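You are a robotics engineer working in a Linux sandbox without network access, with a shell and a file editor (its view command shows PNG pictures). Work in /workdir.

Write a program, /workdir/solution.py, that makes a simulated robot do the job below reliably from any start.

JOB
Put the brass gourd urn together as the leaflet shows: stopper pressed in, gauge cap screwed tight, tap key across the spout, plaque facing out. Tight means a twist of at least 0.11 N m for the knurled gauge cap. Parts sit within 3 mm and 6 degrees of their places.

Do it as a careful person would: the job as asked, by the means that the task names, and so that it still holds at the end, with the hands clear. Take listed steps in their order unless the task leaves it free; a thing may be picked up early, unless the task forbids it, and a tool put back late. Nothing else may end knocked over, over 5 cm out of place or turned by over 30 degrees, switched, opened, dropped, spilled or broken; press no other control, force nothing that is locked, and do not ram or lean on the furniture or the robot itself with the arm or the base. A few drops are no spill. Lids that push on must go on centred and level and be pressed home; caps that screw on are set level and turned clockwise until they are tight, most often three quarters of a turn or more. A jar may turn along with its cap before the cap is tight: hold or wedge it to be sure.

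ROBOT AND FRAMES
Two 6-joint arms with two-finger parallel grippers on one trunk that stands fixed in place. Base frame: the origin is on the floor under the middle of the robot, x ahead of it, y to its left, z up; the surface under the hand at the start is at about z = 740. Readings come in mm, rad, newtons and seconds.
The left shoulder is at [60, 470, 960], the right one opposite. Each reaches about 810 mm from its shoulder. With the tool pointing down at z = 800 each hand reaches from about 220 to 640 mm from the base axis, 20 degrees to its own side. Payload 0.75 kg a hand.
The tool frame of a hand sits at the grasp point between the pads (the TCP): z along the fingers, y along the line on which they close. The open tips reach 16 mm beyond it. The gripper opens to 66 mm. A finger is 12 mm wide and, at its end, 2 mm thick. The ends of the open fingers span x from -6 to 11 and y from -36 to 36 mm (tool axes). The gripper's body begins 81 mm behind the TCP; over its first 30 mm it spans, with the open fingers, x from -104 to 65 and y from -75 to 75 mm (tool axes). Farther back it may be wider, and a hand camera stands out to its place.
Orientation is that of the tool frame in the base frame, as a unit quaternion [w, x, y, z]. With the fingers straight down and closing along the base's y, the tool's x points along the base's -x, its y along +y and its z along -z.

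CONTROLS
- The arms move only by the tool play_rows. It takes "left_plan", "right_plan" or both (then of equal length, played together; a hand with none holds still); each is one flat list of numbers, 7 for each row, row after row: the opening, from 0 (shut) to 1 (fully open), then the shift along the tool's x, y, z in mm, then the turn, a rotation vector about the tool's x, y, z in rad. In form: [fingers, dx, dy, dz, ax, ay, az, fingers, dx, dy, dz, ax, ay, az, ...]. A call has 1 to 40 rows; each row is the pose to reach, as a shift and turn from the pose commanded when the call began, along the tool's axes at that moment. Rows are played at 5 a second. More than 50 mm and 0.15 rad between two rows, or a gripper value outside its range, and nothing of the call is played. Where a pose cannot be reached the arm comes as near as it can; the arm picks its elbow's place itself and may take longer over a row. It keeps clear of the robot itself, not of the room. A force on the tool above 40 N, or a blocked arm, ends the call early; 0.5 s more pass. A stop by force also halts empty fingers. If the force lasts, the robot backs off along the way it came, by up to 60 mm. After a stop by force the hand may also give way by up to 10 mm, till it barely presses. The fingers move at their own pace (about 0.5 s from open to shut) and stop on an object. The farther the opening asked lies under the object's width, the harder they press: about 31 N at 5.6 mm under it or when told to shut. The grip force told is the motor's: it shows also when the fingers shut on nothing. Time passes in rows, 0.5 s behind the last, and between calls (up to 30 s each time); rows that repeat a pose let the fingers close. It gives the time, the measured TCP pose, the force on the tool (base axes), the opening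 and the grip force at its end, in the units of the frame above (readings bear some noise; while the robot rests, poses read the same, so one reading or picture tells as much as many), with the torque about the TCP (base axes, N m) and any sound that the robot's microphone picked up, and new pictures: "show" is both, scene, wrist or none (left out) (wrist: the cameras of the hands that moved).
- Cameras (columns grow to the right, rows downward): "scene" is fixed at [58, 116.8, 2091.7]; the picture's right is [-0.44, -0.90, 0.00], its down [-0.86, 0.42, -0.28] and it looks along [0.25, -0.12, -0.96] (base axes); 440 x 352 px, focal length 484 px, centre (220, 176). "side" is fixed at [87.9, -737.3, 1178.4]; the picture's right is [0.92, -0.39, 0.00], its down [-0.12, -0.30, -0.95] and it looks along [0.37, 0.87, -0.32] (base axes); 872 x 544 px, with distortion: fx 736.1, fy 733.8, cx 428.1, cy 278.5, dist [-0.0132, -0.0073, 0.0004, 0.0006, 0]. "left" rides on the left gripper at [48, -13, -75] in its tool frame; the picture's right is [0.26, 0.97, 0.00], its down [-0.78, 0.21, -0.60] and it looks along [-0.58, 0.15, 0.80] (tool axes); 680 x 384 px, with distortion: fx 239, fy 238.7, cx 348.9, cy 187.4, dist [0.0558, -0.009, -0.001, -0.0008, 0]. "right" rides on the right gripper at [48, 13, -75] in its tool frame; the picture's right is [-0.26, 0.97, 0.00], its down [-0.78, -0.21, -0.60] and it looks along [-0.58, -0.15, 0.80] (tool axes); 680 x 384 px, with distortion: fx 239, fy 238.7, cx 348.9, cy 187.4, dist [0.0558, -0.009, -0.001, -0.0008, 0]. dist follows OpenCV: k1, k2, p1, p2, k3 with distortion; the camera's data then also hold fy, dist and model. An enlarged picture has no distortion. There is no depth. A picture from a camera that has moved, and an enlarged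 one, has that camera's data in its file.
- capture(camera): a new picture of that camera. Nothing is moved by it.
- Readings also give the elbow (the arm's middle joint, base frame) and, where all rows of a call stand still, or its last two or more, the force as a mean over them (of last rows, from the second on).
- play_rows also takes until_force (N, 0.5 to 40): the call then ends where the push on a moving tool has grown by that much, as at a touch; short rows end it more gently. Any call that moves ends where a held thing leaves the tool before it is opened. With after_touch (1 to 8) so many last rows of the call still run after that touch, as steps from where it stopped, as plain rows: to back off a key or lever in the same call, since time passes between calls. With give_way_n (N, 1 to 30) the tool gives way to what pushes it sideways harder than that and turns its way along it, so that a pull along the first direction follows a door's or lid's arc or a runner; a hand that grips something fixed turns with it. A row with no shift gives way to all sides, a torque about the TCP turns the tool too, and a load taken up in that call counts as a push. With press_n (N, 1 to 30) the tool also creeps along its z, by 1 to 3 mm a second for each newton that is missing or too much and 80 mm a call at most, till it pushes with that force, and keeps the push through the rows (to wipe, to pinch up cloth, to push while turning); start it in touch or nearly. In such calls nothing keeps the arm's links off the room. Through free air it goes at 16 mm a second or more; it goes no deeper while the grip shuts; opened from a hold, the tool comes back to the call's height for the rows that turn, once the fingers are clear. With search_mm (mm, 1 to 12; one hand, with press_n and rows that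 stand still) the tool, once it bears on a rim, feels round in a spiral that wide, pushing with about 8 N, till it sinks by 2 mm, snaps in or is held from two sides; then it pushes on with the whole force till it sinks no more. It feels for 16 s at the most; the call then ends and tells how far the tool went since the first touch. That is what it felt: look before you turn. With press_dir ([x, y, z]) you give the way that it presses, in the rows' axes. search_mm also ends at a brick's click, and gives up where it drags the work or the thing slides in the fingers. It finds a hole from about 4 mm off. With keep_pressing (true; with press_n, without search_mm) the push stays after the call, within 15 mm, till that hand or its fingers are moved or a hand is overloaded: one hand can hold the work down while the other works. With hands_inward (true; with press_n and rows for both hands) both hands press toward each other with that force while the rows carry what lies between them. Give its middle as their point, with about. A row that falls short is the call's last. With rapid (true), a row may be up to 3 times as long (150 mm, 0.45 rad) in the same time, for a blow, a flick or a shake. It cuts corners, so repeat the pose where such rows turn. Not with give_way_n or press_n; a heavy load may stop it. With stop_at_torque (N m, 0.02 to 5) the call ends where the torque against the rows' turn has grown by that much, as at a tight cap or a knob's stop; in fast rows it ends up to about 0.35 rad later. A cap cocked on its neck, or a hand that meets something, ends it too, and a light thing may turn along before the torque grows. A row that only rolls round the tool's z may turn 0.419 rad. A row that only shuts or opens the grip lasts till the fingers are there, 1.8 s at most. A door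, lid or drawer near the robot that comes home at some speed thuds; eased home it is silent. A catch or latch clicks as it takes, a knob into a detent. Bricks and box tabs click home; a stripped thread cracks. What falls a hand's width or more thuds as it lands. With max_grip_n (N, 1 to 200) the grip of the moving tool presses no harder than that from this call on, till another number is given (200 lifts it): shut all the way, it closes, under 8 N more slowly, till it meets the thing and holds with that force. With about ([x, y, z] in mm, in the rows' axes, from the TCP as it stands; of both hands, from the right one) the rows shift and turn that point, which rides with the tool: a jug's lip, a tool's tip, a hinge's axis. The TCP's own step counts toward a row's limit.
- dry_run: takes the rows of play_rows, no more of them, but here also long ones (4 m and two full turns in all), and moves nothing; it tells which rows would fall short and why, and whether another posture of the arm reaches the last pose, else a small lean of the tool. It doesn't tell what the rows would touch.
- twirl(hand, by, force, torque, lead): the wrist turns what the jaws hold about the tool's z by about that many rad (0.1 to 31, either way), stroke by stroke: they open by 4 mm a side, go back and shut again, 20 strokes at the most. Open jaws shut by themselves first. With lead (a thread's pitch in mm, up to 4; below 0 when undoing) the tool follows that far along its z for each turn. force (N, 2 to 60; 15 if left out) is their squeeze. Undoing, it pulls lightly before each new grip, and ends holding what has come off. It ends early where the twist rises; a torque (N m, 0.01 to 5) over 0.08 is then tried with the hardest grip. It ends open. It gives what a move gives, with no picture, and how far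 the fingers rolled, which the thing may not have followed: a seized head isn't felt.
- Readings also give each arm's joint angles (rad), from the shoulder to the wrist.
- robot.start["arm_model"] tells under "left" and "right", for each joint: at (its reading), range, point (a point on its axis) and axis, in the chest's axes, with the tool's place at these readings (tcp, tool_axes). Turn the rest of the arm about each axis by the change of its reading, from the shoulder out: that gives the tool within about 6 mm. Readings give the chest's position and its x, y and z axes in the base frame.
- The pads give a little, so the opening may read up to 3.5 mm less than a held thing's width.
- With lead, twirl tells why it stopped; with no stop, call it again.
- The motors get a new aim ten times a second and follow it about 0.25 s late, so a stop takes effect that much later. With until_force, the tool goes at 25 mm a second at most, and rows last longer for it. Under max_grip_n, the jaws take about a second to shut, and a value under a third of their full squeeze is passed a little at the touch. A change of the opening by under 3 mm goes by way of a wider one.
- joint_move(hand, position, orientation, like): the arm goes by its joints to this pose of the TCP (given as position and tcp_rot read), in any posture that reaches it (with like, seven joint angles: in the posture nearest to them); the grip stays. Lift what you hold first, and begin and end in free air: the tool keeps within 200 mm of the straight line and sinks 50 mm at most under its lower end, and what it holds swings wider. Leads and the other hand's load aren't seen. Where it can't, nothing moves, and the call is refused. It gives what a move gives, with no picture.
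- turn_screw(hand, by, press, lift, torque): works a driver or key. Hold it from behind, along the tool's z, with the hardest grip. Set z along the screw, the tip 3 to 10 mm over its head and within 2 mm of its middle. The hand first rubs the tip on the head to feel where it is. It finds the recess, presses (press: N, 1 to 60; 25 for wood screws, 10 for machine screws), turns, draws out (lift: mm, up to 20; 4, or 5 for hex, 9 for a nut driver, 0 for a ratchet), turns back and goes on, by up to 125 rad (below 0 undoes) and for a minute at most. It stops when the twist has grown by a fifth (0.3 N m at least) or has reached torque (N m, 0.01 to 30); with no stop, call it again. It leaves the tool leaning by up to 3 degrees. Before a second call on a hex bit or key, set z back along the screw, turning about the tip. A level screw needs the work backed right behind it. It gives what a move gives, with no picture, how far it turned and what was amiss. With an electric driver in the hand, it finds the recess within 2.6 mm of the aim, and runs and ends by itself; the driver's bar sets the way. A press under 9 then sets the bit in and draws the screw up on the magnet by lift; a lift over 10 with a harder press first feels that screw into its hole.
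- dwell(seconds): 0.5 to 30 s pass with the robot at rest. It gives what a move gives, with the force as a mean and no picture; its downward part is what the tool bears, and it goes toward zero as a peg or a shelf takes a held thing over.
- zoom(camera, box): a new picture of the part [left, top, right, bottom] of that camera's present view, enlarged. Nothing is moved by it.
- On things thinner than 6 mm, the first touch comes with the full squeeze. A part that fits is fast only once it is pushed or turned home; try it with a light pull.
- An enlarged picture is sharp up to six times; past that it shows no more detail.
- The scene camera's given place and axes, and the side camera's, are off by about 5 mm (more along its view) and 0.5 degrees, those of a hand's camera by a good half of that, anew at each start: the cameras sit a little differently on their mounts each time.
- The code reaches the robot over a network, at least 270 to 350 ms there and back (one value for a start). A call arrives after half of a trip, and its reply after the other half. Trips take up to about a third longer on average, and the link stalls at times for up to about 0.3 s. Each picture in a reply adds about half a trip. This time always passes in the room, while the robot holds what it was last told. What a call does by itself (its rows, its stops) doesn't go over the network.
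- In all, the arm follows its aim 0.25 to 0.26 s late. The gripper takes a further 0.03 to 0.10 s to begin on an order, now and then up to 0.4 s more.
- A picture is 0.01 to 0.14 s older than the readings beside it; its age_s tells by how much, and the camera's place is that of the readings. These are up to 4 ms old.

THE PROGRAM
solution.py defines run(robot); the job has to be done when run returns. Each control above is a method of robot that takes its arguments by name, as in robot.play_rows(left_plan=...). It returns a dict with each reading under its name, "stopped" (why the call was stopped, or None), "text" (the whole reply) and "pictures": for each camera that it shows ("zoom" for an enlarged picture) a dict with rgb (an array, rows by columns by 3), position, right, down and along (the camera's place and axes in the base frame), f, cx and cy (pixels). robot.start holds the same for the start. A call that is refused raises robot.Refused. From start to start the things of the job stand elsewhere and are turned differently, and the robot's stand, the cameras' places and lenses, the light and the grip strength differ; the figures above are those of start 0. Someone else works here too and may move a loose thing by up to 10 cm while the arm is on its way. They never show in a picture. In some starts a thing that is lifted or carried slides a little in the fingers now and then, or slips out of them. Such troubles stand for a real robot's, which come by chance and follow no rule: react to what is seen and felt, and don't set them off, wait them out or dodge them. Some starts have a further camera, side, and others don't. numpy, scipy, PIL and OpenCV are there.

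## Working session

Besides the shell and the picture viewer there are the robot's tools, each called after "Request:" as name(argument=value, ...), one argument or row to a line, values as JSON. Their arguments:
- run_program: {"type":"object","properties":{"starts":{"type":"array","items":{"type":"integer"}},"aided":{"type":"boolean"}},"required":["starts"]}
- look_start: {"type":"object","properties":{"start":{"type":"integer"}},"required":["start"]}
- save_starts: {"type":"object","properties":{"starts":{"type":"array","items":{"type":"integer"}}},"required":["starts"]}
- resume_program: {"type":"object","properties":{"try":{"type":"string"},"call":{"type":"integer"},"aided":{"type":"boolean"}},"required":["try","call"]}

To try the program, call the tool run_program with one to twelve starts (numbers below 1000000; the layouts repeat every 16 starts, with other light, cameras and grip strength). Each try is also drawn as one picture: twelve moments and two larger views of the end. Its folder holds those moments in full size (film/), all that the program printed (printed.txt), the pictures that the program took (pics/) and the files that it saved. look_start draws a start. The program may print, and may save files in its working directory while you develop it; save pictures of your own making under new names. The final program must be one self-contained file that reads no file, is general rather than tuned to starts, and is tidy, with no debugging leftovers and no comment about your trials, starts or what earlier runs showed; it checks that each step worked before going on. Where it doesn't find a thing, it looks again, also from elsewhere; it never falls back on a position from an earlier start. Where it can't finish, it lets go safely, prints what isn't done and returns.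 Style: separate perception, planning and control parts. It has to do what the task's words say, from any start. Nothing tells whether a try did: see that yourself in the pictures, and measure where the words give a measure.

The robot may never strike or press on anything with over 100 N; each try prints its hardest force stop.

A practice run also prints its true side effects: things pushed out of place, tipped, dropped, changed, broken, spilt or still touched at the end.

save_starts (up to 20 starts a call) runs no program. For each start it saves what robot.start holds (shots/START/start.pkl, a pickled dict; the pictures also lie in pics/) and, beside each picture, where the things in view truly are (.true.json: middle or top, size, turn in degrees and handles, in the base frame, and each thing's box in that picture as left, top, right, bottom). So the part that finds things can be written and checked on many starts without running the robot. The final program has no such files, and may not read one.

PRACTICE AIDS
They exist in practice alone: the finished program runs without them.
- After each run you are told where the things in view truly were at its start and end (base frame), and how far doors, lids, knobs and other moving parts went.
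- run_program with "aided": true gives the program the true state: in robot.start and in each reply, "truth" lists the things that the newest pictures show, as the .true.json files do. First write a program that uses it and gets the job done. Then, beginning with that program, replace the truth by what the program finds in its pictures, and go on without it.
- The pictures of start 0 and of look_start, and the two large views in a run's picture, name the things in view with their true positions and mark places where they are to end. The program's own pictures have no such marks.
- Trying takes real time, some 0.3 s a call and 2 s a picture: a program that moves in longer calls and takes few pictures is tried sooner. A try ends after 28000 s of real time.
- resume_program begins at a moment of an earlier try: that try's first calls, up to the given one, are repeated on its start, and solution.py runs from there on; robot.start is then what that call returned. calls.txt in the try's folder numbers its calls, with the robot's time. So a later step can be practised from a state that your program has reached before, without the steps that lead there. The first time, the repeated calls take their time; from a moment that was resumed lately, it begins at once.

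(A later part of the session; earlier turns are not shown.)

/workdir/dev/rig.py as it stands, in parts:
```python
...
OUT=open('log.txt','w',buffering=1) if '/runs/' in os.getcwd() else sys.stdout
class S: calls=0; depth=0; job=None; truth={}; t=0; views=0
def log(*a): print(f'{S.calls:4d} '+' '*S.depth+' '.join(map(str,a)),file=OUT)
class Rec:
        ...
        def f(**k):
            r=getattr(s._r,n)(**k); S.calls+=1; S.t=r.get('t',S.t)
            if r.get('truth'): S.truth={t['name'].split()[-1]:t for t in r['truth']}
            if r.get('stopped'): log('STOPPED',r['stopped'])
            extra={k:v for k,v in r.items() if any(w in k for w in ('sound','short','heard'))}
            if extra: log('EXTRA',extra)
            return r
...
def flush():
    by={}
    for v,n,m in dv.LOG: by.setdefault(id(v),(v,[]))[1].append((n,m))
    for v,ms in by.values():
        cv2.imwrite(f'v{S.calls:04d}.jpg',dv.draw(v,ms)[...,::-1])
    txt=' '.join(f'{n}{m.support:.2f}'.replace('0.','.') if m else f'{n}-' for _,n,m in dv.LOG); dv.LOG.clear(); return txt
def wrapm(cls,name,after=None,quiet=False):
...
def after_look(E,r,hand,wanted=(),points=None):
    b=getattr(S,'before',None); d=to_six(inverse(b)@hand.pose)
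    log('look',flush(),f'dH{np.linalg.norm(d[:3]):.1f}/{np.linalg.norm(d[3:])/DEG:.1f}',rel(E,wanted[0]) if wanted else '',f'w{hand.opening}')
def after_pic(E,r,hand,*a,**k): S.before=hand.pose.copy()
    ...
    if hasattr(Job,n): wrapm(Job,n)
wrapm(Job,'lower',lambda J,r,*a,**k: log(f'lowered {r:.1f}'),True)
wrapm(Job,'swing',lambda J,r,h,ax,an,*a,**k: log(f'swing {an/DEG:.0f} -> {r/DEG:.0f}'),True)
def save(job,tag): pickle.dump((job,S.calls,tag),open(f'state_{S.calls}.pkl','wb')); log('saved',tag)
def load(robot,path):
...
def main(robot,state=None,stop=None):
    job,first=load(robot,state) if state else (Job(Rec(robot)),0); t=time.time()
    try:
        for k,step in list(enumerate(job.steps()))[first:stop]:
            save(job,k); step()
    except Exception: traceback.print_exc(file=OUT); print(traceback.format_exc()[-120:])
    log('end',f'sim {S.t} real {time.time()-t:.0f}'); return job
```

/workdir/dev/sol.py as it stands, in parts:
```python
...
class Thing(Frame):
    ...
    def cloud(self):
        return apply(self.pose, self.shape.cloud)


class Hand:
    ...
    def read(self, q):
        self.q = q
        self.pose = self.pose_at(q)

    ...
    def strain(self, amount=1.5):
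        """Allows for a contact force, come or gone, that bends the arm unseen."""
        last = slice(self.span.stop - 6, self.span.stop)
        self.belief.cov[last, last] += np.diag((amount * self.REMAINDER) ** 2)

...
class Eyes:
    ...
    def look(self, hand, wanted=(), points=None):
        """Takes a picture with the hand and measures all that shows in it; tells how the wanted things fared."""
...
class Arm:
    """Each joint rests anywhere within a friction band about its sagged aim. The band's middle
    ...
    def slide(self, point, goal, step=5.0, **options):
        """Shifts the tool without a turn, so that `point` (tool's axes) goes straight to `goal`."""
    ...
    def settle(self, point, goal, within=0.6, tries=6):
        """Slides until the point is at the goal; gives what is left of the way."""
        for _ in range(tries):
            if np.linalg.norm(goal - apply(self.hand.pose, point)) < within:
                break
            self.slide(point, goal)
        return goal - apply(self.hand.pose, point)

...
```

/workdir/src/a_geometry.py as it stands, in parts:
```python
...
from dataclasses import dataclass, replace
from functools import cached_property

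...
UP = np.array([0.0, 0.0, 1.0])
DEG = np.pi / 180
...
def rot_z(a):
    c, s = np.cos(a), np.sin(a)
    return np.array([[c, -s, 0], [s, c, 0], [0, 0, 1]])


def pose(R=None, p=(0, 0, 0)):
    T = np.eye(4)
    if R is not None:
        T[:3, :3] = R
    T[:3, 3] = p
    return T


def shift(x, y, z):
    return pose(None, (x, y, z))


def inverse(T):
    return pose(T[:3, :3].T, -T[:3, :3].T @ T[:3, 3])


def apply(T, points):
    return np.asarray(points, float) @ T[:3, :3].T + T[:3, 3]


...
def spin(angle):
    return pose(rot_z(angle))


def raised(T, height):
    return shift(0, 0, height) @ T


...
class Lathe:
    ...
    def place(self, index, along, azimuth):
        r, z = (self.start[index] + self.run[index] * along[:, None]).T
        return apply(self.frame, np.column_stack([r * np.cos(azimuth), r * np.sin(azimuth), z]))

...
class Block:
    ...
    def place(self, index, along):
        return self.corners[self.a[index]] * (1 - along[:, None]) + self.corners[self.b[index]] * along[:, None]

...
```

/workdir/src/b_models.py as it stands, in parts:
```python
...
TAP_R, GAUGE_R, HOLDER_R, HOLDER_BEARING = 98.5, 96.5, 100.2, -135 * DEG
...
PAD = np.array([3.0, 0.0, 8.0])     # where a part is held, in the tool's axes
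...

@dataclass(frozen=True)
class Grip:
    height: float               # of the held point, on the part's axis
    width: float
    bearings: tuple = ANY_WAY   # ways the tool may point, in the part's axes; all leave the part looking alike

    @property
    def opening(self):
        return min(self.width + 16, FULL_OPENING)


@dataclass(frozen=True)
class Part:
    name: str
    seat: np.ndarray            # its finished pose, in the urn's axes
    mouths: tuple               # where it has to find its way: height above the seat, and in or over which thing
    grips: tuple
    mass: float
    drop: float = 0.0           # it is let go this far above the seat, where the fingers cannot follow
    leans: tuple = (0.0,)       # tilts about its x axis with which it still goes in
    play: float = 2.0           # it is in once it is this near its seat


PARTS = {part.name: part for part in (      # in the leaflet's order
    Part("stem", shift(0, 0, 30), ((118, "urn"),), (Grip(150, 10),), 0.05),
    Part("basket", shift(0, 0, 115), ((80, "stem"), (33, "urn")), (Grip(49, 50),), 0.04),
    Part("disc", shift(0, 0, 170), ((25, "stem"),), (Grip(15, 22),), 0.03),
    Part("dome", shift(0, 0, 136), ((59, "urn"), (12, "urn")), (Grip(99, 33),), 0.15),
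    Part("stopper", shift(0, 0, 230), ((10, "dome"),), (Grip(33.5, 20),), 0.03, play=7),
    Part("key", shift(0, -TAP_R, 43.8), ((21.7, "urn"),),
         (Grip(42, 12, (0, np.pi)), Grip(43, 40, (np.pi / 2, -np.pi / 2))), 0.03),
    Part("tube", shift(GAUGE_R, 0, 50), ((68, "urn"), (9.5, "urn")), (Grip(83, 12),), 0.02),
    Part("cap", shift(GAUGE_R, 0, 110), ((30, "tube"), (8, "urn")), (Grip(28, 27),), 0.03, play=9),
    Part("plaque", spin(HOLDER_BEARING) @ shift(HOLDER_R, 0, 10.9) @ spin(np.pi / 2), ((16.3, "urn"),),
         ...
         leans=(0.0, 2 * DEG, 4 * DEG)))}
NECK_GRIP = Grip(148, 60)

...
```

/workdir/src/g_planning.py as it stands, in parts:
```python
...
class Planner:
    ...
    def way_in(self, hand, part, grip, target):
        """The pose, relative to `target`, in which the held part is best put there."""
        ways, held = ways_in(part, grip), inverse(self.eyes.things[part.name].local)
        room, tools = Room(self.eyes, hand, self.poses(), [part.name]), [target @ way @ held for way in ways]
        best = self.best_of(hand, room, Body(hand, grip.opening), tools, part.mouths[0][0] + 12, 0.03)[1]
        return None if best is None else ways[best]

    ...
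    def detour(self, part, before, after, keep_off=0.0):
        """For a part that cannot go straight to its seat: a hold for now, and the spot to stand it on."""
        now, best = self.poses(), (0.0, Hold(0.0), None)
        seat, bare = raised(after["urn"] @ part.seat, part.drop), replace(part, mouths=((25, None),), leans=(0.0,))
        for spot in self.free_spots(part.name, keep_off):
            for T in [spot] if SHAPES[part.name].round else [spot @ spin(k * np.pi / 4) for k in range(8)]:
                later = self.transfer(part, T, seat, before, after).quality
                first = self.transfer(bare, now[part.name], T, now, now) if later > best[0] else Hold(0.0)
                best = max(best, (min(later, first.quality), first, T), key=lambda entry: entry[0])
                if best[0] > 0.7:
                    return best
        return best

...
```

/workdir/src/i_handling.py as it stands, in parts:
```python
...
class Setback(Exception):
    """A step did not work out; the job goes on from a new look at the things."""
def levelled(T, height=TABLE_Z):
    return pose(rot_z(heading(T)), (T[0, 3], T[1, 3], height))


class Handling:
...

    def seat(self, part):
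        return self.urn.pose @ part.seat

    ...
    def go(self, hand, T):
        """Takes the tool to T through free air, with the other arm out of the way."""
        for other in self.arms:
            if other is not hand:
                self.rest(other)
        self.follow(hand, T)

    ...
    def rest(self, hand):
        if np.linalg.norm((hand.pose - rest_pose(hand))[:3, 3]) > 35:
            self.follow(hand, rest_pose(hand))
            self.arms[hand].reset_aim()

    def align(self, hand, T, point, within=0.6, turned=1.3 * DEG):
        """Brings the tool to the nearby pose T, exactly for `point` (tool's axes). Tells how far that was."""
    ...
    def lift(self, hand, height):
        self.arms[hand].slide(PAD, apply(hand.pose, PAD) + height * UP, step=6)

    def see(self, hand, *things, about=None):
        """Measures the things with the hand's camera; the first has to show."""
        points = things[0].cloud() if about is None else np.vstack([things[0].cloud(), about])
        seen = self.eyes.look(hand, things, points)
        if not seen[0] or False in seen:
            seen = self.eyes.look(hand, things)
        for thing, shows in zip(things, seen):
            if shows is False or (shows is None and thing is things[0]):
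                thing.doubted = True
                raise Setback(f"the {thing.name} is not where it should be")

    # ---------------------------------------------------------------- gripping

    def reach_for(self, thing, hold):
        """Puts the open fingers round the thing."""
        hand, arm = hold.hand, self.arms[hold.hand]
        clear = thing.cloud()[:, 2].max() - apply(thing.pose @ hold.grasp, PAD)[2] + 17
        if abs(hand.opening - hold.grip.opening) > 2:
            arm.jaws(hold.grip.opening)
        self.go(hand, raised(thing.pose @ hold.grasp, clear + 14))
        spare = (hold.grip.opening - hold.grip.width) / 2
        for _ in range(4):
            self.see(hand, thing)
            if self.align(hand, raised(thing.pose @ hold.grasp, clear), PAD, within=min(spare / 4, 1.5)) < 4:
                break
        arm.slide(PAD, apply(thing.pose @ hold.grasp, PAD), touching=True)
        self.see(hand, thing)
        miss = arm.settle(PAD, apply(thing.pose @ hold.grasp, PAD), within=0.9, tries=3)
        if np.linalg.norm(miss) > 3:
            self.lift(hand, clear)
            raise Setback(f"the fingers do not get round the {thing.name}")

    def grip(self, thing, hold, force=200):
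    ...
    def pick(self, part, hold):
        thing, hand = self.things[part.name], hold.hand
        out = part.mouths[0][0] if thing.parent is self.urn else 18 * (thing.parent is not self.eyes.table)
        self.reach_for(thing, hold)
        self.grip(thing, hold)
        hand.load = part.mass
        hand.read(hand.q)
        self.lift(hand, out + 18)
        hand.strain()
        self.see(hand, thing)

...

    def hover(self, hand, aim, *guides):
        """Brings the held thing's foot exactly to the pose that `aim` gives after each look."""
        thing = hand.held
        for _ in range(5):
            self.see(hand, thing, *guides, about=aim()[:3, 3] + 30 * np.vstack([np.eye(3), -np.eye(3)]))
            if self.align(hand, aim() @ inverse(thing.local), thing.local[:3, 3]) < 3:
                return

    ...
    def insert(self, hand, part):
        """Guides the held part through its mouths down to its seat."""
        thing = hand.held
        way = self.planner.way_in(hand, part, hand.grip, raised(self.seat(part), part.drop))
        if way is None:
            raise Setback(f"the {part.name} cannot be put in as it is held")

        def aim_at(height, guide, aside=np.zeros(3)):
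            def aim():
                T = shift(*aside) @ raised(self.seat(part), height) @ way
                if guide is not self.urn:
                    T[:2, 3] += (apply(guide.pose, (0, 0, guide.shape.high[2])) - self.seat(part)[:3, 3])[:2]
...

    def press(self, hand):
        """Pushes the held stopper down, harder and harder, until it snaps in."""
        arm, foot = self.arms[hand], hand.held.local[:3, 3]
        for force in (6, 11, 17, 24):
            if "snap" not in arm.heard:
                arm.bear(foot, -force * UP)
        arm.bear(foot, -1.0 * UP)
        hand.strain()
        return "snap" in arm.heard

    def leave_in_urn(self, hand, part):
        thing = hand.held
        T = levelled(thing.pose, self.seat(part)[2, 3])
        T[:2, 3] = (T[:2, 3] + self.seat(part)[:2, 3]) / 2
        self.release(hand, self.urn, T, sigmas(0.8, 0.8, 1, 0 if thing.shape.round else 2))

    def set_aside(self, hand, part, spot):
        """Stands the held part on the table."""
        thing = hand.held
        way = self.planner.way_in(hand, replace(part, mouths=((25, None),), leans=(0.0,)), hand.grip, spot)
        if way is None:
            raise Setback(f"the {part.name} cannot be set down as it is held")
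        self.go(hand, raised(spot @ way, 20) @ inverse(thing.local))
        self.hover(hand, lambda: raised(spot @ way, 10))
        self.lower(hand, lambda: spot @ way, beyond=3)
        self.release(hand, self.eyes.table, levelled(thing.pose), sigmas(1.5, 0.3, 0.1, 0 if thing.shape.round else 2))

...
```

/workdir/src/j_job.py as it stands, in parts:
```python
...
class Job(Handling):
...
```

View /tmp/m.png

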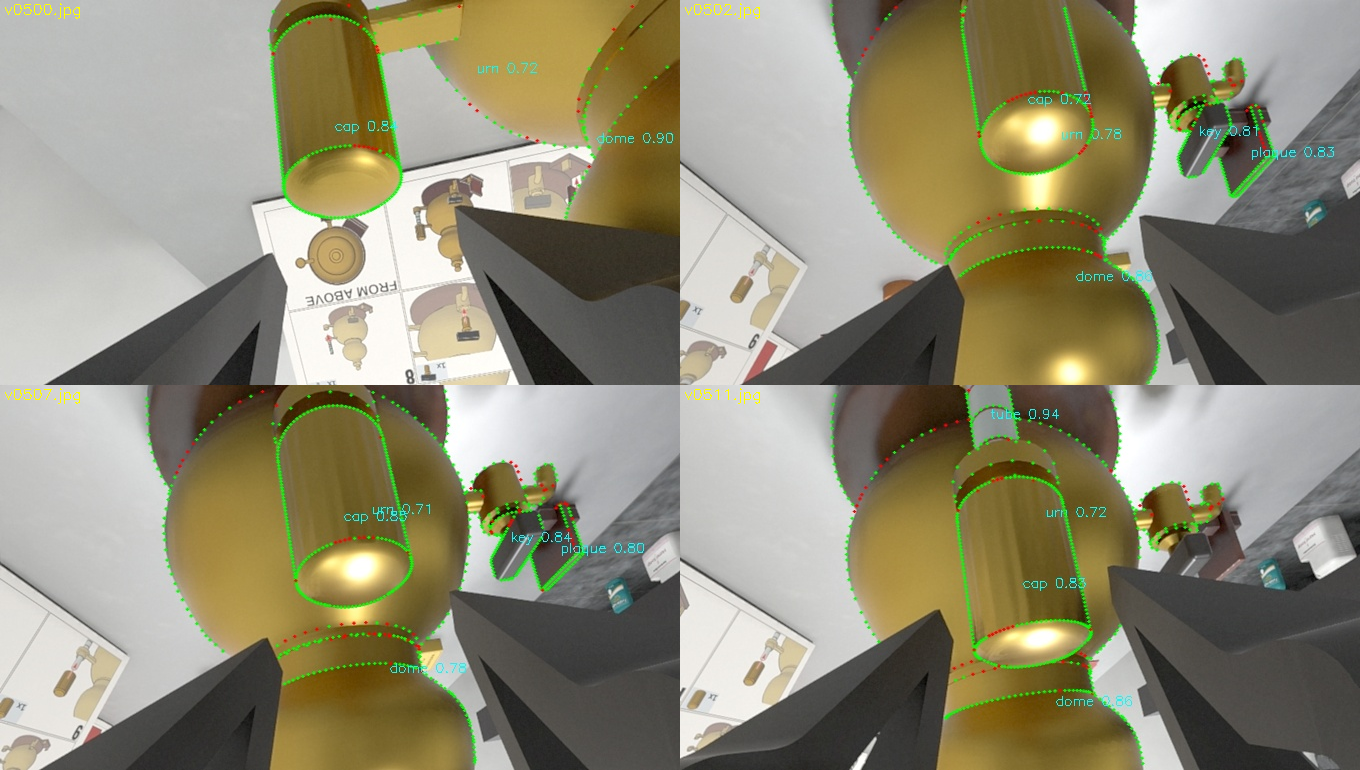

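```bash
cd /workdir && python - <<'E'
p='src/b_models.py'; s=open(p).read()
old=s[s.index("@dataclass(frozen=True)\nclass Part:"):s.index("NECK_GRIP")]
new='''@dataclass(frozen=True)
class Mouth:
    """A place where a part has to find its way in or over something."""
    height: float               # of the part above its seat
    guide: str = "urn"          # the thing whose top it is centred on
    snug: bool = True           # from here on the part is led, and the hand only follows


@dataclass(frozen=True)
class Part:
    name: str
    seat: np.ndarray            # its finished pose, in the urn's axes
    mouths: tuple
    grips: tuple
    mass: float
    leans: tuple = (0.0,)       # tilts about its x axis with which it still goes in
    proud: float = 0.0          # how high above the seat it rests before it is pressed or screwed home


PARTS = {part.name: part for part in (      # in the leaflet's order
    Part("stem", shift(0, 0, 30), (Mouth(118, snug=False), Mouth(7)), (Grip(150, 10),), 0.05),
    Part("basket", shift(0, 0, 115), (Mouth(80, "stem", False), Mouth(33)), (Grip(49, 50),), 0.04),
    Part("disc", shift(0, 0, 170), (Mouth(25, "basket"),), (Grip(15, 22),), 0.03),
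    Part("dome", shift(0, 0, 136), (Mouth(59, snug=False), Mouth(12)), (Grip(99, 33),), 0.15),
    Part("stopper", shift(0, 0, 230), (Mouth(10, "dome"),), (Grip(33.5, 20),), 0.03, proud=2),
    Part("key", shift(0, -TAP_R, 43.8), (Mouth(21.7),),
         (Grip(42, 12, (0, np.pi)), Grip(43, 40, (np.pi / 2, -np.pi / 2))), 0.03),
    Part("tube", shift(GAUGE_R, 0, 50), (Mouth(68),), (Grip(83, 12),), 0.02),
    Part("cap", shift(GAUGE_R, 0, 110), (Mouth(30, "tube", False), Mouth(8)), (Grip(28, 27),), 0.03, proud=4.3),
    Part("plaque", spin(HOLDER_BEARING) @ shift(HOLDER_R, 0, 10.9) @ spin(np.pi / 2), (Mouth(16.3),),
         tuple(Grip(36, 50 if k % 2 else 6, (k * np.pi / 2,)) for k in range(4)), 0.02,
         leans=(0.0, 2 * DEG, 4 * DEG)))}
'''
s=s.replace(old,new); open(p,'w').write(s)
for p in ('src/g_planning.py','src/i_handling.py','src/j_job.py'):
    s=open(p).read()
    s=s.replace("mouths[0][0]","mouths[0].height").replace("mouths=((25, None),)","mouths=(Mouth(25),)")
    s=s.replace('raised(after["urn"] @ part.seat, part.drop)','after["urn"] @ part.seat').replace("raised(self.seat(part), part.drop)","self.seat(part)")
    open(p,'w').write(s)

p='src/i_handling.py'; s=open(p).read()
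old=s[s.index("    def see(self"):s.index("    # ---------------------------------------------------------------- gripping")]
new='''    def see(self, hand, *things, about=None):
        """Measures the things with the hand's camera, and with the other hand's where that fails.
        The first has to show; the others may be hidden."""
        points = things[0].cloud() if about is None else np.vstack([things[0].cloud(), about])
        seen = self.eyes.look(hand, things, points)
        for watcher, zoom in ((self.other(hand), points), (hand, None)):
            if seen[0] and False not in seen and (watcher is hand or None not in seen):
                break
            again = self.eyes.look(watcher, things, zoom)
            seen = [first or (first if second is None else second) for first, second in zip(seen, again)]
        for thing, shows in zip(things, seen):
            if shows is False or (shows is None and thing is things[0]):
                thing.doubted = True
                raise Setback(f"the {thing.name} is not where it should be")

'''
s=s.replace(old,new)
s=s.replace('''    def seat(self, part):''','''    def other(self, hand):
        return next(other for other in self.arms if other is not hand)

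    def seat(self, part):''')
s=s.replace('''        for other in self.arms:
            if other is not hand:
                self.rest(other)
        self.follow''','''        self.rest(self.other(hand))
        self.follow''')
old=s[s.index("    def hover(self"):s.index("    def press(self")]
new='''    def watch(self, hand, place, guides):
        self.see(hand, hand.held, *guides, about=place[:3, 3] + 30 * np.vstack([np.eye(3), -np.eye(3)]))

    def hover(self, hand, aim, guides=()):
        """Brings the held thing's foot exactly to the pose that `aim` gives after each look."""
        thing = hand.held
        for _ in range(5):
            self.watch(hand, aim(), guides)
            if self.align(hand, aim() @ inverse(thing.local), thing.local[:3, 3]) < 2:
                return

    def lower(self, hand, aim, height, guides=(), led=False, beyond=0.0):
        """Lowers the held thing to `height` above the pose that `aim` gives. Tells how much higher it stays."""
        thing, arm = hand.held, self.arms[hand]
        steered = np.array([0, 0, hand.grip.height if led else 0])
        while True:
            above = thing.pose[2, 3] - aim()[2, 3] - height
            stage = above - 24 if above > 36 else 6 if above > 12 else -beyond
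            point, goal = apply(thing.local, steered), aim()[:3, 3] + steered + (height + stage) * UP
            start = apply(hand.pose, point)
            for z in np.linspace(start[2], goal[2], int(abs(start[2] - goal[2]) / 9) + 2)[1:]:
                arm.slide(point, np.append(goal[:2], z), step=4, touching=True)
            hand.strain(0.7)
            self.watch(hand, aim(), guides)
            left = thing.pose[2, 3] - aim()[2, 3] - height
            if stage <= 0 or left > stage + 4:
                return left

    def insert(self, hand, part):
        """Guides the held part through its mouths down to its seat."""
        thing = hand.held
        way = self.planner.way_in(hand, part, hand.grip, self.seat(part))
        if way is None:
            raise Setback(f"the {part.name} cannot be put in as it is held")

        def aim_for(mouth, aside=np.zeros(3)):
            T, guide = shift(*aside) @ self.seat(part) @ way, self.things[mouth.guide]
            if guide is not self.urn:
                T[:2, 3] += (apply(guide.pose, (0, 0, guide.shape.high[2])) - self.seat(part)[:3, 3])[:2]
            return T

        self.go(hand, raised(aim_for(part.mouths[0]), part.mouths[0].height + 22) @ inverse(thing.local))
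        for mouth, following in itertools.zip_longest(part.mouths, part.mouths[1:]):
            guides = [self.things[mouth.guide]]
            for attempt in range(5):
                aim = partial(aim_for, mouth, 1.6 * (attempt > 1) * rot_z(2.1 * attempt)[0])
                self.hover(hand, lambda: raised(aim(), mouth.height + 3), guides)
                inside = max(mouth.height - 5, part.proud)
                through = self.lower(hand, aim, inside, guides, beyond=1) < min(mouth.height - inside - 1.5, 3)
                if through and following:
                    through = self.lower(hand, aim, following.height + 5, guides, mouth.snug) < 4
                elif through:
                    through = self.lower(hand, aim, part.proud, guides, mouth.snug, beyond=2) < 1.8
                if through:
                    break
                self.lift(hand, max(aim()[2, 3] + mouth.height + 6 - thing.pose[2, 3], 3))
                hand.strain()
            else:
                raise Setback(f"the {part.name} does not go in")

'''
s=s.replace(old,new)
s=s.replace("self.lower(hand, lambda: spot @ way, beyond=3)","self.lower(hand, lambda: spot @ way, 0, beyond=3)")
s=s.replace("T = levelled(thing.pose, self.seat(part)[2, 3])","T = levelled(thing.pose, np.clip(thing.pose[2, 3] - self.seat(part)[2, 3], 0, part.proud) + self.seat(part)[2, 3])")
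s=s.replace('''        miss = arm.settle(PAD, apply(thing.pose @ hold.grasp, PAD), within=0.9, tries=3)
        if np.linalg.norm(miss) > 3:''','''        miss = arm.settle(PAD, apply(thing.pose @ hold.grasp, PAD) + 0.7 * UP, within=1.0, tries=4)
        if np.linalg.norm(miss) > 4:''')
open(p,'w').write(s)
p='src/a_geometry.py'; s=open(p).read(); s=s.replace("import cached_property","import cached_property, partial"); open(p,'w').write(s)

p='dev/rig.py'; s=open(p).read()
s=s.replace("def save(job,tag)",'''MOVES=[]
_play=Arm.play
def play(self,aims,**k):
    q0,a0,f0,t0=self.hand.q.copy(),self.aim,self.friction.copy(),S.t; who=[f.name for f in traceback.extract_stack()[-6:-1]]
    try: _play(self,aims,**k)
    finally:
        MOVES.append(dict(hand=self.hand.name,q0=q0,a0=a0,aims=aims,q1=self.hand.q.copy(),f=f0,t0=t0,t1=S.t,who=who,call=S.calls,load=self.hand.load,held=self.hand.held and self.hand.held.name,sh=self.kinematics.shoulder))
Arm.play=play
import atexit
def save(job,tag)''')
s=s.replace("    log('end',","    pickle.dump(MOVES,open('moves.pkl','wb'))\n    log('end',")
s=s.replace("log('look',flush()","log('look' if not wanted or hand is S.active else 'OTHER',flush()")
s=s.replace("class S: calls=0;","class S: active=None; calls=0;")
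s=s.replace("wrapm(Job,'lower'","_see=Job.see\ndef see(self,hand,*a,**k): S.active=hand; return _see(self,hand,*a,**k)\nJob.see=see\nwrapm(Job,'lower'")
open(p,'w').write(s)
E
python build.py t_run
```

```text
(no output)
```

Request:
run_program(
  starts=[2,7],
)

```text
start 2: the program ran to its end; ended at 823 s after 542 calls; force stops 0; side effects: ur tube is still touched; picture: runs/029_start2/film.png
truly, at the start (base frame, mm): brass gourd urn middle [469.0, 20.0, 814.0], turned -63.0 degrees; riser stem middle [564.0, 232.0, 822.0], turned 3.0 degrees; herb basket middle [462.0, 226.0, 767.0], turned 177.0 degrees; spreader disc middle [351.0, 220.0, 748.0], turned 112.0 degrees; brass dome middle [446.0, -210.0, 792.0], turned 112.0 degrees; tap key middle [284.0, -125.0, 767.0], turned -90.0 degrees; sight tube middle [284.0, -225.0, 789.0], turned 90.0 degrees; red tea plaque middle [284.0, 60.0, 766.0], turned -90.0 degrees; brass stopper middle [277.0, -14.0, 759.0], turned -156.0 degrees; knurled gauge cap middle [350.0, -164.0, 758.0], turned -78.0 degrees; yellow packet middle [324.0, 305.0, 749.0], turned -86.0 degrees; green packet middle [409.0, 305.0, 749.0], turned -90.0 degrees; blue packet middle [494.0, 305.0, 749.0], turned -94.0 degrees; red gift box right front ear middle [339.0, 404.0, 741.0], turned to -0.0 degrees (shut 90.0, open 0.0); orange tin middle [579.0, 310.0, 749.0], turned -90.0 degrees; red gift box right side middle [434.0, 404.0, 741.0], turned to 0.0 degrees (shut 90.0, open 0.0)
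truly, at the end (base frame, mm): brass gourd urn middle [469.0, 20.0, 814.0], turned -63.0 degrees; riser stem middle [492.0, 38.0, 852.0], turned -58.0 degrees; herb basket middle [492.0, 38.0, 882.0], turned 115.0 degrees; spreader disc middle [492.0, 39.0, 918.0], turned -148.0 degrees; brass dome middle [491.0, 39.0, 928.0], turned 159.0 degrees; tap key middle [405.0, -5.0, 808.0], turned -62.0 degrees; sight tube middle [530.0, -50.0, 912.0], turned -149.0 degrees; red tea plaque middle [284.0, 60.0, 766.0], turned -90.0 degrees; brass stopper middle [491.0, 39.0, 990.0], turned 141.0 degrees; knurled gauge cap middle [350.0, -164.0, 758.0], turned -78.0 degrees; gourd urn leaflet middle [749.0, 15.0, 873.0], turned -82.0 degrees; red gift box right front ear middle [339.0, 404.0, 741.0], turned to -0.0 degrees (shut 90.0, open 0.0); red gift box inner wall middle [285.0, 530.0, 741.0], turned to -0.0 degrees (shut 90.0, open 0.0); red gift box wall top middle [313.0, 530.0, 741.0], turned to -0.0 degrees (shut 90.0, open 0.0); yellow packet middle [324.0, 305.0, 749.0], turned -86.0 degrees; red gift box front wall middle [341.0, 530.0, 741.0], turned to -0.0 degrees (shut 90.0, open 0.0)
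truly, parts that move: red gift box right front ear turns from 90 (shut) to 0 (open) degrees: -0 at the start, -0 to -0 on the way, -0 at the end; red gift box right side turns from 90 (shut) to 0 (open) degrees: 0 at the start, 0 to 0 on the way, 0 at the end; red gift box inner wall turns from 90 (shut) to 0 (open) degrees: -0 at the start, -0 to -0 on the way, -0 at the end; red gift box wall top turns from 90 (shut) to 0 (open) degrees: -0 at the start, -0 to -0 on the way, -0 at the end; red gift box front wall turns from 90 (shut) to 0 (open) degrees: -0 at the start, -0 to -0 on the way, -0 at the end; red gift box right back ear turns from 90 (shut) to 0 (open) degrees: 0 at the start, 0 to 0 on the way, 0 at the end; red gift box right lid wing turns from 90 (shut) to 0 (open) degrees: 0 at the start, 0 to 0 on the way, 0 at the end
sol.py", line 1824, in insert
    raise Setback(f"the {part.name} does not go in")
sol.Setback: the tube does not go in

start 7: the program ran to its end; ended at 578 s after 414 calls; force stops 0; side effects: ur dome is still touched; picture: runs/029_start7/film.png
truly, at the start (base frame, mm): brass gourd urn middle [526.0, -9.0, 814.0], turned -96.0 degrees; riser stem middle [573.0, 168.0, 822.0], turned -2.0 degrees; herb basket middle [462.0, 191.0, 767.0], turned -115.0 degrees; spreader disc middle [324.0, -17.0, 748.0], turned 169.0 degrees; brass dome middle [603.0, -209.0, 792.0], turned 119.0 degrees; tap key middle [334.0, -125.0, 767.0], turned -90.0 degrees; sight tube middle [334.0, -225.0, 789.0], turned 90.0 degrees; red tea plaque middle [334.0, 60.0, 766.0], turned -90.0 degrees; brass stopper middle [424.0, -182.0, 759.0], turned 65.0 degrees; knurled gauge cap middle [405.0, -242.0, 758.0],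 turned -121.0 degrees; yellow packet middle [374.0, 305.0, 749.0], turned -86.0 degrees; green packet middle [459.0, 305.0, 749.0], turned -90.0 degrees; blue packet middle [544.0, 305.0, 749.0], turned -94.0 degrees; red gift box right front ear middle [389.0, 404.0, 741.0], turned to -0.0 degrees (shut 90.0, open 0.0); red gift box right side middle [484.0, 404.0, 741.0], turned to 0.0 degrees (shut 90.0, open 0.0); orange tin middle [629.0, 310.0, 749.0], turned -90.0 degrees
truly, at the end (base frame, mm): brass gourd urn middle [526.0, -9.0, 814.0], turned -96.0 degrees; riser stem middle [556.0, -7.0, 852.0], turned -76.0 degrees; herb basket middle [556.0, -8.0, 882.0], turned -158.0 degrees; spreader disc middle [556.0, -7.0, 918.0], turned 177.0 degrees; brass dome middle [560.0, -13.0, 945.0], turned 81.0 degrees; tap key middle [334.0, -125.0, 767.0], turned -90.0 degrees; sight tube middle [334.0, -225.0, 789.0], turned 90.0 degrees; red tea plaque middle [334.0, 60.0, 766.0], turned -90.0 degrees; brass stopper middle [424.0, -182.0, 759.0], turned 65.0 degrees; knurled gauge cap middle [405.0, -242.0, 758.0], turned -121.0 degrees; gourd urn leaflet middle [802.0, -7.0, 873.0], turned -94.0 degrees; red gift box right front ear middle [389.0, 404.0, 741.0], turned to -0.0 degrees (shut 90.0, open 0.0); red gift box inner wall middle [335.0, 530.0, 741.0], turned to -0.0 degrees (shut 90.0, open 0.0); red gift box wall top middle [362.0, 530.0, 741.0], turned to -0.0 degrees (shut 90.0, open 0.0); yellow packet middle [374.0, 305.0, 749.0], turned -86.0 degrees; red gift box front wall middle [390.0, 530.0, 741.0], turned to -0.0 degrees (shut 90.0, open 0.0)
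truly, parts that move: red gift box right front ear turns from 90 (shut) to 0 (open) degrees: -0 at the start, -0 to -0 on the way, -0 at the end; red gift box right side turns from 90 (shut) to 0 (open) degrees: 0 at the start, 0 to 0 on the way, 0 at the end; red gift box inner wall turns from 90 (shut) to 0 (open) degrees: -0 at the start, -0 to -0 on the way, -0 at the end; red gift box wall top turns from 90 (shut) to 0 (open) degrees: -0 at the start, -0 to -0 on the way, -0 at the end; red gift box front wall turns from 90 (shut) to 0 (open) degrees: -0 at the start, -0 to -0 on the way, -0 at the end; red gift box right back ear turns from 90 (shut) to 0 (open) degrees: 0 at the start, 0 to 0 on the way, 0 at the end
sol.py", line 1824, in insert
    raise Setback(f"the {part.name} does not go in")
sol.Setback: the dome does not go in
```

```bash
cd /workdir && cat > lg.sh <<'E'
#!/bin/bash
# lg.sh RUN_START from to : compact log
awk -v a=${2:-0} -v b=${3:-99999} '$1+0>=a && $1+0<=b' /workdir/runs/$(printf %03d $((10#${1%_*})))_start${1#*_}/log.txt | sed -E 's/ +/ /g; s/\[ /[/g; s/ \]/]/g; s/ inhand/ in/; s/ tilt/ t/' | cut -c1-${W:-150}
E
chmod +x lg.sh; grep -n "mount" runs/029_start7/log.txt | head; a=$(grep "insert right dome\|insert left dome" runs/029_start7/log.txt | awk '{print $1}'); ./lg.sh 29_7 $a $((a+110))
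```

```text
14:  30 mount stem
79: 167 mount basket
109: 224 mount disc
130: 271 mount dome
198:    (lambda part=part: self.mount(part)) for part in PARTS.values()] + [self.finish]
203:  File "/workdir/dev/sol.py", line 1940, in mount
 295 look urn.76 dome.75 dH0.6/0.1 in[2. -0.1 0.] t52/-0 w33.7
 295 insert right dome
 297 look urn- dome.76 dH0.0/0.0 seat[1.5 1.2 84.9][-0.7 -1.2] in[2.2 -0. -0.1] t52/-0 w33.7
 298 OTHER urn- dome.82 basket.59 disc.58 dH0.9/0.3 seat[1.8 0.7 84.][-0.9 -1.1] in[2.2 -0. -0.2] t52/-0 w65.9
 306 look urn- dome.72 dH0.0/0.0 seat[-0.3 -0.7 62.9][0.1 0.6] in[2.3 0. -0.2] t52/-0 w33.7
 307 OTHER urn.70 dome.89 basket.57 disc.61 dH0.1/0.1 seat[-5.4 -0.6 62.2][0.1 0.6] in[2.3 0. -0.2] t52/-0 w65.9
 314 look urn- dome.72 dH0.0/0.0 seat[0.3 -0.5 62.3][-0.4 1.] in[2.3 0. -0.2] t52/-0 w33.7
 315 OTHER urn.67 dome.88 basket.56 disc.62 dH0.2/0.1 seat[-0.1 -0.3 62.5][-0.4 1.] in[2.3 0. -0.2] t52/-0 w65.9
 320 look urn- dome.72 dH0.0/0.0 seat[-0.6 -0.8 62.6][0.3 -0.1] in[2.4 0. -0.3] t52/-0 w33.7
 321 OTHER urn.69 dome.90 basket.58 disc.62 dH0.2/0.0 seat[-0.7 -0.9 62.6][0.3 -0.1] in[2.4 0. -0.3] t52/-0 w65.9
 325 look urn- dome.73 dH0.0/0.0 seat[-1.1 -0. 57.][0.6 -0.5] in[2.4 0. -0.3] t52/-0 w33.7
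 326 OTHER urn.70 dome.90 basket.62 dH0.3/0.2 seat[-0.2 0.5 56.4][0.4 -0.3] in[2.4 0. -0.3] t52/-0 w65.9
 326 lowered 2.4
 330 look urn- dome.73 dH0.0/0.0 seat[0.1 1.4 35.8][0.8 -0.6] in[2.4 0. -0.3] t52/-0 w33.7
 331 OTHER urn.69 dome.89 dH0.3/0.1 seat[-0.2 1.2 35.9][0.8 -0.6] in[2.4 0. -0.3] t52/-0 w65.9
 334 look urn- dome.74 dH0.0/0.0 seat[-0.9 -0.2 26.2][1. -0.8] in[2.4 0. -0.3] t52/-0 w33.7
 335 OTHER urn.71 dome.90 dH0.1/0.0 seat[-1.1 -0.5 25.9][1. -0.8] in[2.4 0. -0.3] t52/-0 w65.9
 337 look urn- dome.75 dH0.0/0.0 seat[-0.9 -0.1 18.9][1. -0.8] in[2.4 0. -0.3] t52/-0 w33.7
 338 OTHER urn.70 dome.90 dH0.1/0.0 seat[-1. -0.1 18.7][1. -0.8] in[2.4 0. -0.3] t52/-0 w65.9
 338 lowered 1.7
 339 look urn- dome.75 dH0.0/0.0 seat[-0.7 -0.2 18.4][1. -0.8] in[2.4 0. -0.3] t52/-0 w33.7
 340 OTHER urn.69 dome.90 dH0.1/0.0 seat[-0.7 -0.2 18.4][1. -0.8] in[2.4 0. -0.3] t52/-0 w65.9
 347 look urn- dome.77 dH0.0/0.0 seat[-0.2 -0.3 15.4][0.8 -0.4] in[2.5 0. -0.3] t52/-0 w33.7
 348 OTHER urn.69 dome.89 dH0.1/0.0 seat[-0.2 -0.4 15.6][0.8 -0.4] in[2.5 0. -0.3] t52/-0 w65.9
 352 look urn- dome.75 dH0.0/0.0 seat[0.2 -0.2 12.5][0.5 0.4] in[2.3 0. 0.] t54/-0 w33.7
 353 OTHER urn.68 dome.81 dH0.1/0.0 seat[-0.1 -0.4 12.5][0.5 0.3] in[2.3 0. -0.1] t54/-0 w65.9
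 353 lowered 5.5
 355 look urn- dome.73 dH0.1/0.2 seat[2.8 -3.2 14.8][-0.2 1.3] in[2.4 0. -0.1] t54/-0 w33.7
 356 OTHER urn.69 dome.89 dH0.1/0.0 seat[1.8 -1.9 14.9][0.3 0.7] in[2.4 0. -0.1] t54/-0 w65.9
 363 look urn- dome.74 dH0.1/0.2 seat[0.4 -0.2 15.2][0.5 0.3] in[2.4 -0. -0.2] t54/-0 w33.7
 364 OTHER urn.67 dome.88 dH0.1/0.0 seat[0.4 -0.2 15.1][0.5 0.3] in[2.4 -0. -0.2] t54/-0 w65.9
 367 look urn- dome.73 dH0.0/0.0 seat[-1.2 1.3 12.9][0.8 -0.1] in[2.4 -0. -0.2] t54/-0 w33.7
 368 OTHER urn.68 dome.81 dH0.0/0.0 seat[-1.1 0.8 12.8][0.7 0.1] in[2.4 -0. -0.2] t54/-0 w65.9
 368 lowered 5.8
 370 look urn- dome.74 dH0.0/0.0 seat[1.3 1. 17.][0.1 0.8] in[2.4 0. -0.2] t54/-0 w33.7
 371 OTHER urn.70 dome.91 dH0.0/0.0 seat[1.7 1.3 17.4][-0. 0.8] in[2.4 0. -0.2] t54/-0 w65.9
 377 settle [0.7 0.3 1.5]
 378 look urn- dome.73 dH0.0/0.0 seat[-1.2 -2. 14.1][-0.1 0.9] in[2.4 0. -0.2] t54/-0 w33.7
 379 OTHER urn.66 dome.86 dH0.0/0.0 seat[-1.3 -2.3 14.2][0. 0.9] in[2.4 0. -0.2] t54/-0 w65.9
 385 look urn- dome.76 dH0.0/0.0 seat[-0.7 0.1 12.9][0.3 1.7] in[2.3 -0.1 -0.] t55/-0 w33.7
 386 OTHER urn.68 dome.82 dH0.1/0.0 seat[-0.8 -0.1 12.4][0.3 1.7] in[2.3 -0. 0.] t56/-0 w65.9
 386 lowered 5.4
 388 look urn- dome.73 dH0.1/0.3 seat[2.7 -2.3 18.7][-0.8 2.5] in[2.3 -0.1 0.] t55/-0 w33.7
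 389 OTHER urn.70 dome.89 dH0.0/0.0 seat[1.8 -0.6 18.9][-0.3 1.8] in[2.3 -0.1 -0.] t55/-0 w65.9
 394 look urn- dome.72 dH0.1/0.2 seat[-0.1 1. 15.3][0.6 -0.5] in[2.4 -0.1 -0.1] t55/-0 w33.7
 395 OTHER urn.69 dome.90 dH0.0/0.0 seat[-0. 1. 15.4][0.6 -0.6] in[2.4 -0.1 -0.1] t55/-0 w65.9
 401 settle [-1.7 1.7 0.]
 403 look urn- dome.77 dH0.0/0.0 seat[0.8 2.7 12.9][0.7 0.5] in[2.1 -0.4 0.9] t57/-1 w33.3
 404 OTHER urn.67 dome.84 dH0.1/0.0 seat[0.7 2.2 13.][0.9 0.4] in[2.2 -0.3 0.7] t57/-1 w65.9
 404 lowered 6.0
```

```bash
cd /workdir && grep "mount" runs/029_start2/log.txt | head; a=$(grep "mount tube" runs/029_start2/log.txt | awk '{print $1}'); ./lg.sh 29_2 $a $((a+90))
```

```text
  29 mount stem
 106 mount basket
 169 mount disc
 209 mount dome
 298 mount stopper
 333 mount key
 381 mount tube
    (lambda part=part: self.mount(part)) for part in PARTS.values()] + [self.finish]
  File "/workdir/dev/sol.py", line 1940, in mount
 381 look urn.65 key.88 dH0.2/0.1 seat[0. 0.1 0.2][-0.5 -0.7 0.4] w56.0
 381 saved 11
 381 mount tube
 381 pick tube right q1.00 t28 turn0
 384 look rack.96 tube.79 dH1.1/0.2 w28.1
 388 look rack.97 tube.78 dH0.2/0.0 w28.1
 390 look rack.97 tube.77 dH0.1/0.0 w28.1
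 393 grip tube right q1.00 t28 turn0
 396 look rack1.00 tube.82 dH0.1/0.0 in[0.8 -0.9 7.1] t33/-0 w10.4
 396 insert right tube
 398 look urn- dome.86 tube.78 dH1.2/0.1 seat[2.9 2.9 91.2][-0.1 -0.3] in[0.8 -0.9 7.3] t33/-0 w10.4
 399 OTHER urn.69 dome.78 tube- stopper.67 dH0.7/0.2 seat[3. 2.6 90.6][-0.2 -0.2] in[0.8 -0.9 7.3] t33/-0 w36.0
 405 settle [1.1 0. 1.3]
 406 look urn.79 dome.76 tube.82 dH0.3/0.3 seat[-0.6 8.1 70.][-0.7 0.5] in[0.8 -0.9 7.3] t33/-0 w10.4
 413 settle [0.5 0.9 1.6]
 414 look urn.82 dome.75 tube.80 dH0.3/0.1 seat[0.5 -11.1 69.9][-0.2 0.2] in[0.7 -0.9 7.4] t33/-0 w10.4
 421 settle [-0.4 -1.3 -0.3]
 422 look urn.75 dome.79 tube.81 dH0.1/0.1 seat[-1.9 4. 71.5][0.4 -0.4] in[0.7 -0.9 7.4] t33/-0 w10.4
 429 settle [-0.7 -0.3 -1.9]
 430 look urn.74 dome.77 tube.78 dH0.1/0.0 seat[-0.1 -3. 73.1][0.1 -0.2] in[0.7 -0.9 7.4] t33/-0 w10.4
 439 look urn.73 dome.72 tube.79 dH0.5/0.2 seat[0.2 0.1 62.4][-0. -0.5] in[0.7 -0.9 7.4] t33/-0 w10.4
 439 lowered -0.6
 443 look urn.71 dome.70 tube.83 dH0.4/0.2 seat[-0.3 2.8 32.3][0.1 -3.3] in[6.5 -0.6 12.] t31/-0 w10.4
 447 look urn.76 tube.83 dH0.4/0.2 seat[-0.1 5. 14.4][0.3 -2.3] in[0.8 -1. 7.5] t32/-0 w10.4
 447 lowered 14.4
 449 look urn.74 dome.77 tube.80 dH0.8/0.2 seat[0.2 2.1 71.1][-0.4 -1.8] in[0.9 -0.9 7.4] t30/-0 w10.4
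 457 look urn.74 dome.79 tube.79 dH0.1/0.1 seat[-0.7 -0.5 71.4][-0.2 -0.] in[1. -0.9 7.3] t30/-0 w10.4
 464 look urn.73 dome.72 tube.78 dH0.1/0.0 seat[-0.2 -0. 63.7][-0.1 -0.2] in[1.1 -0.9 7.2] t30/-0 w10.4
 464 lowered 0.7
 468 look urn.73 dome.65 tube.74 dH0.6/0.2 seat[-0.1 4.7 38.6][0.2 -1.7] in[-0. -1.2 9.1] t29/-0 w10.4
```

```bash
cd /workdir && cat > m.py <<'E'
# montage: python m.py cols RUN_START call...   or   python m.py cols files...
import sys,cv2,glob,numpy as np
cols=int(sys.argv[1]); a=sys.argv[2:]
if '/' not in a[0]:
    r,s=a[0].split('_'); a=[f'/workdir/runs/{int(r):03d}_start{s}/v{int(x):04d}.jpg' for x in a[1:]]
ims=[]; W=680 if cols<3 else 500
for f in a:
    i=cv2.imread(f)
    if i is None: print('missing',f); continue
    i=cv2.resize(i,(W,int(i.shape[0]*W/i.shape[1])),interpolation=cv2.INTER_AREA); cv2.putText(i,f.split('/')[-1],(4,14),0,.5,(0,255,255),1); ims.append(i)
h=max(i.shape[0] for i in ims); ims=[np.pad(i,((0,h-i.shape[0]),(0,0),(0,0))) for i in ims]
while len(ims)%cols: ims.append(0*ims[0])
cv2.imwrite('/tmp/m.png',np.vstack([np.hstack(ims[k:k+cols]) for k in range(0,len(ims),cols)]))
E
./lg.sh 29_7 405 500 | head -8; python m.py 2 29_7 298 307 348 353; cp /tmp/m.png /tmp/m1.png; python m.py 2 29_2 390 396 406 414 443 447
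```

```text
 406 look urn- dome.74 dH0.3/0.0 seat[1.8 -1.6 16.8][0.1 1.6] in[2. -0.4 1.] t57/-1 w33.3
 407 OTHER urn.71 dome.89 dH0.0/0.0 seat[1.6 -0.7 17.][0.1 1.1] in[2. -0.4 1.] t57/-1 w65.9
 412 look urn- dome.79 dH0.2/0.0 seat[-0.2 2.9 12.7][1.2 -0.1] in[2.1 -0.3 0.8] t57/-1 w33.3
 413 OTHER urn.67 dome.81 dH0.0/0.0 seat[0.7 1.6 12.5][0.8 0.3] in[2.1 -0.3 0.8] t57/-1 w65.9
 413 lowered 5.5
 414 !! Setback('the dome does not go in')
 414 end sim 577.5 real 562
```

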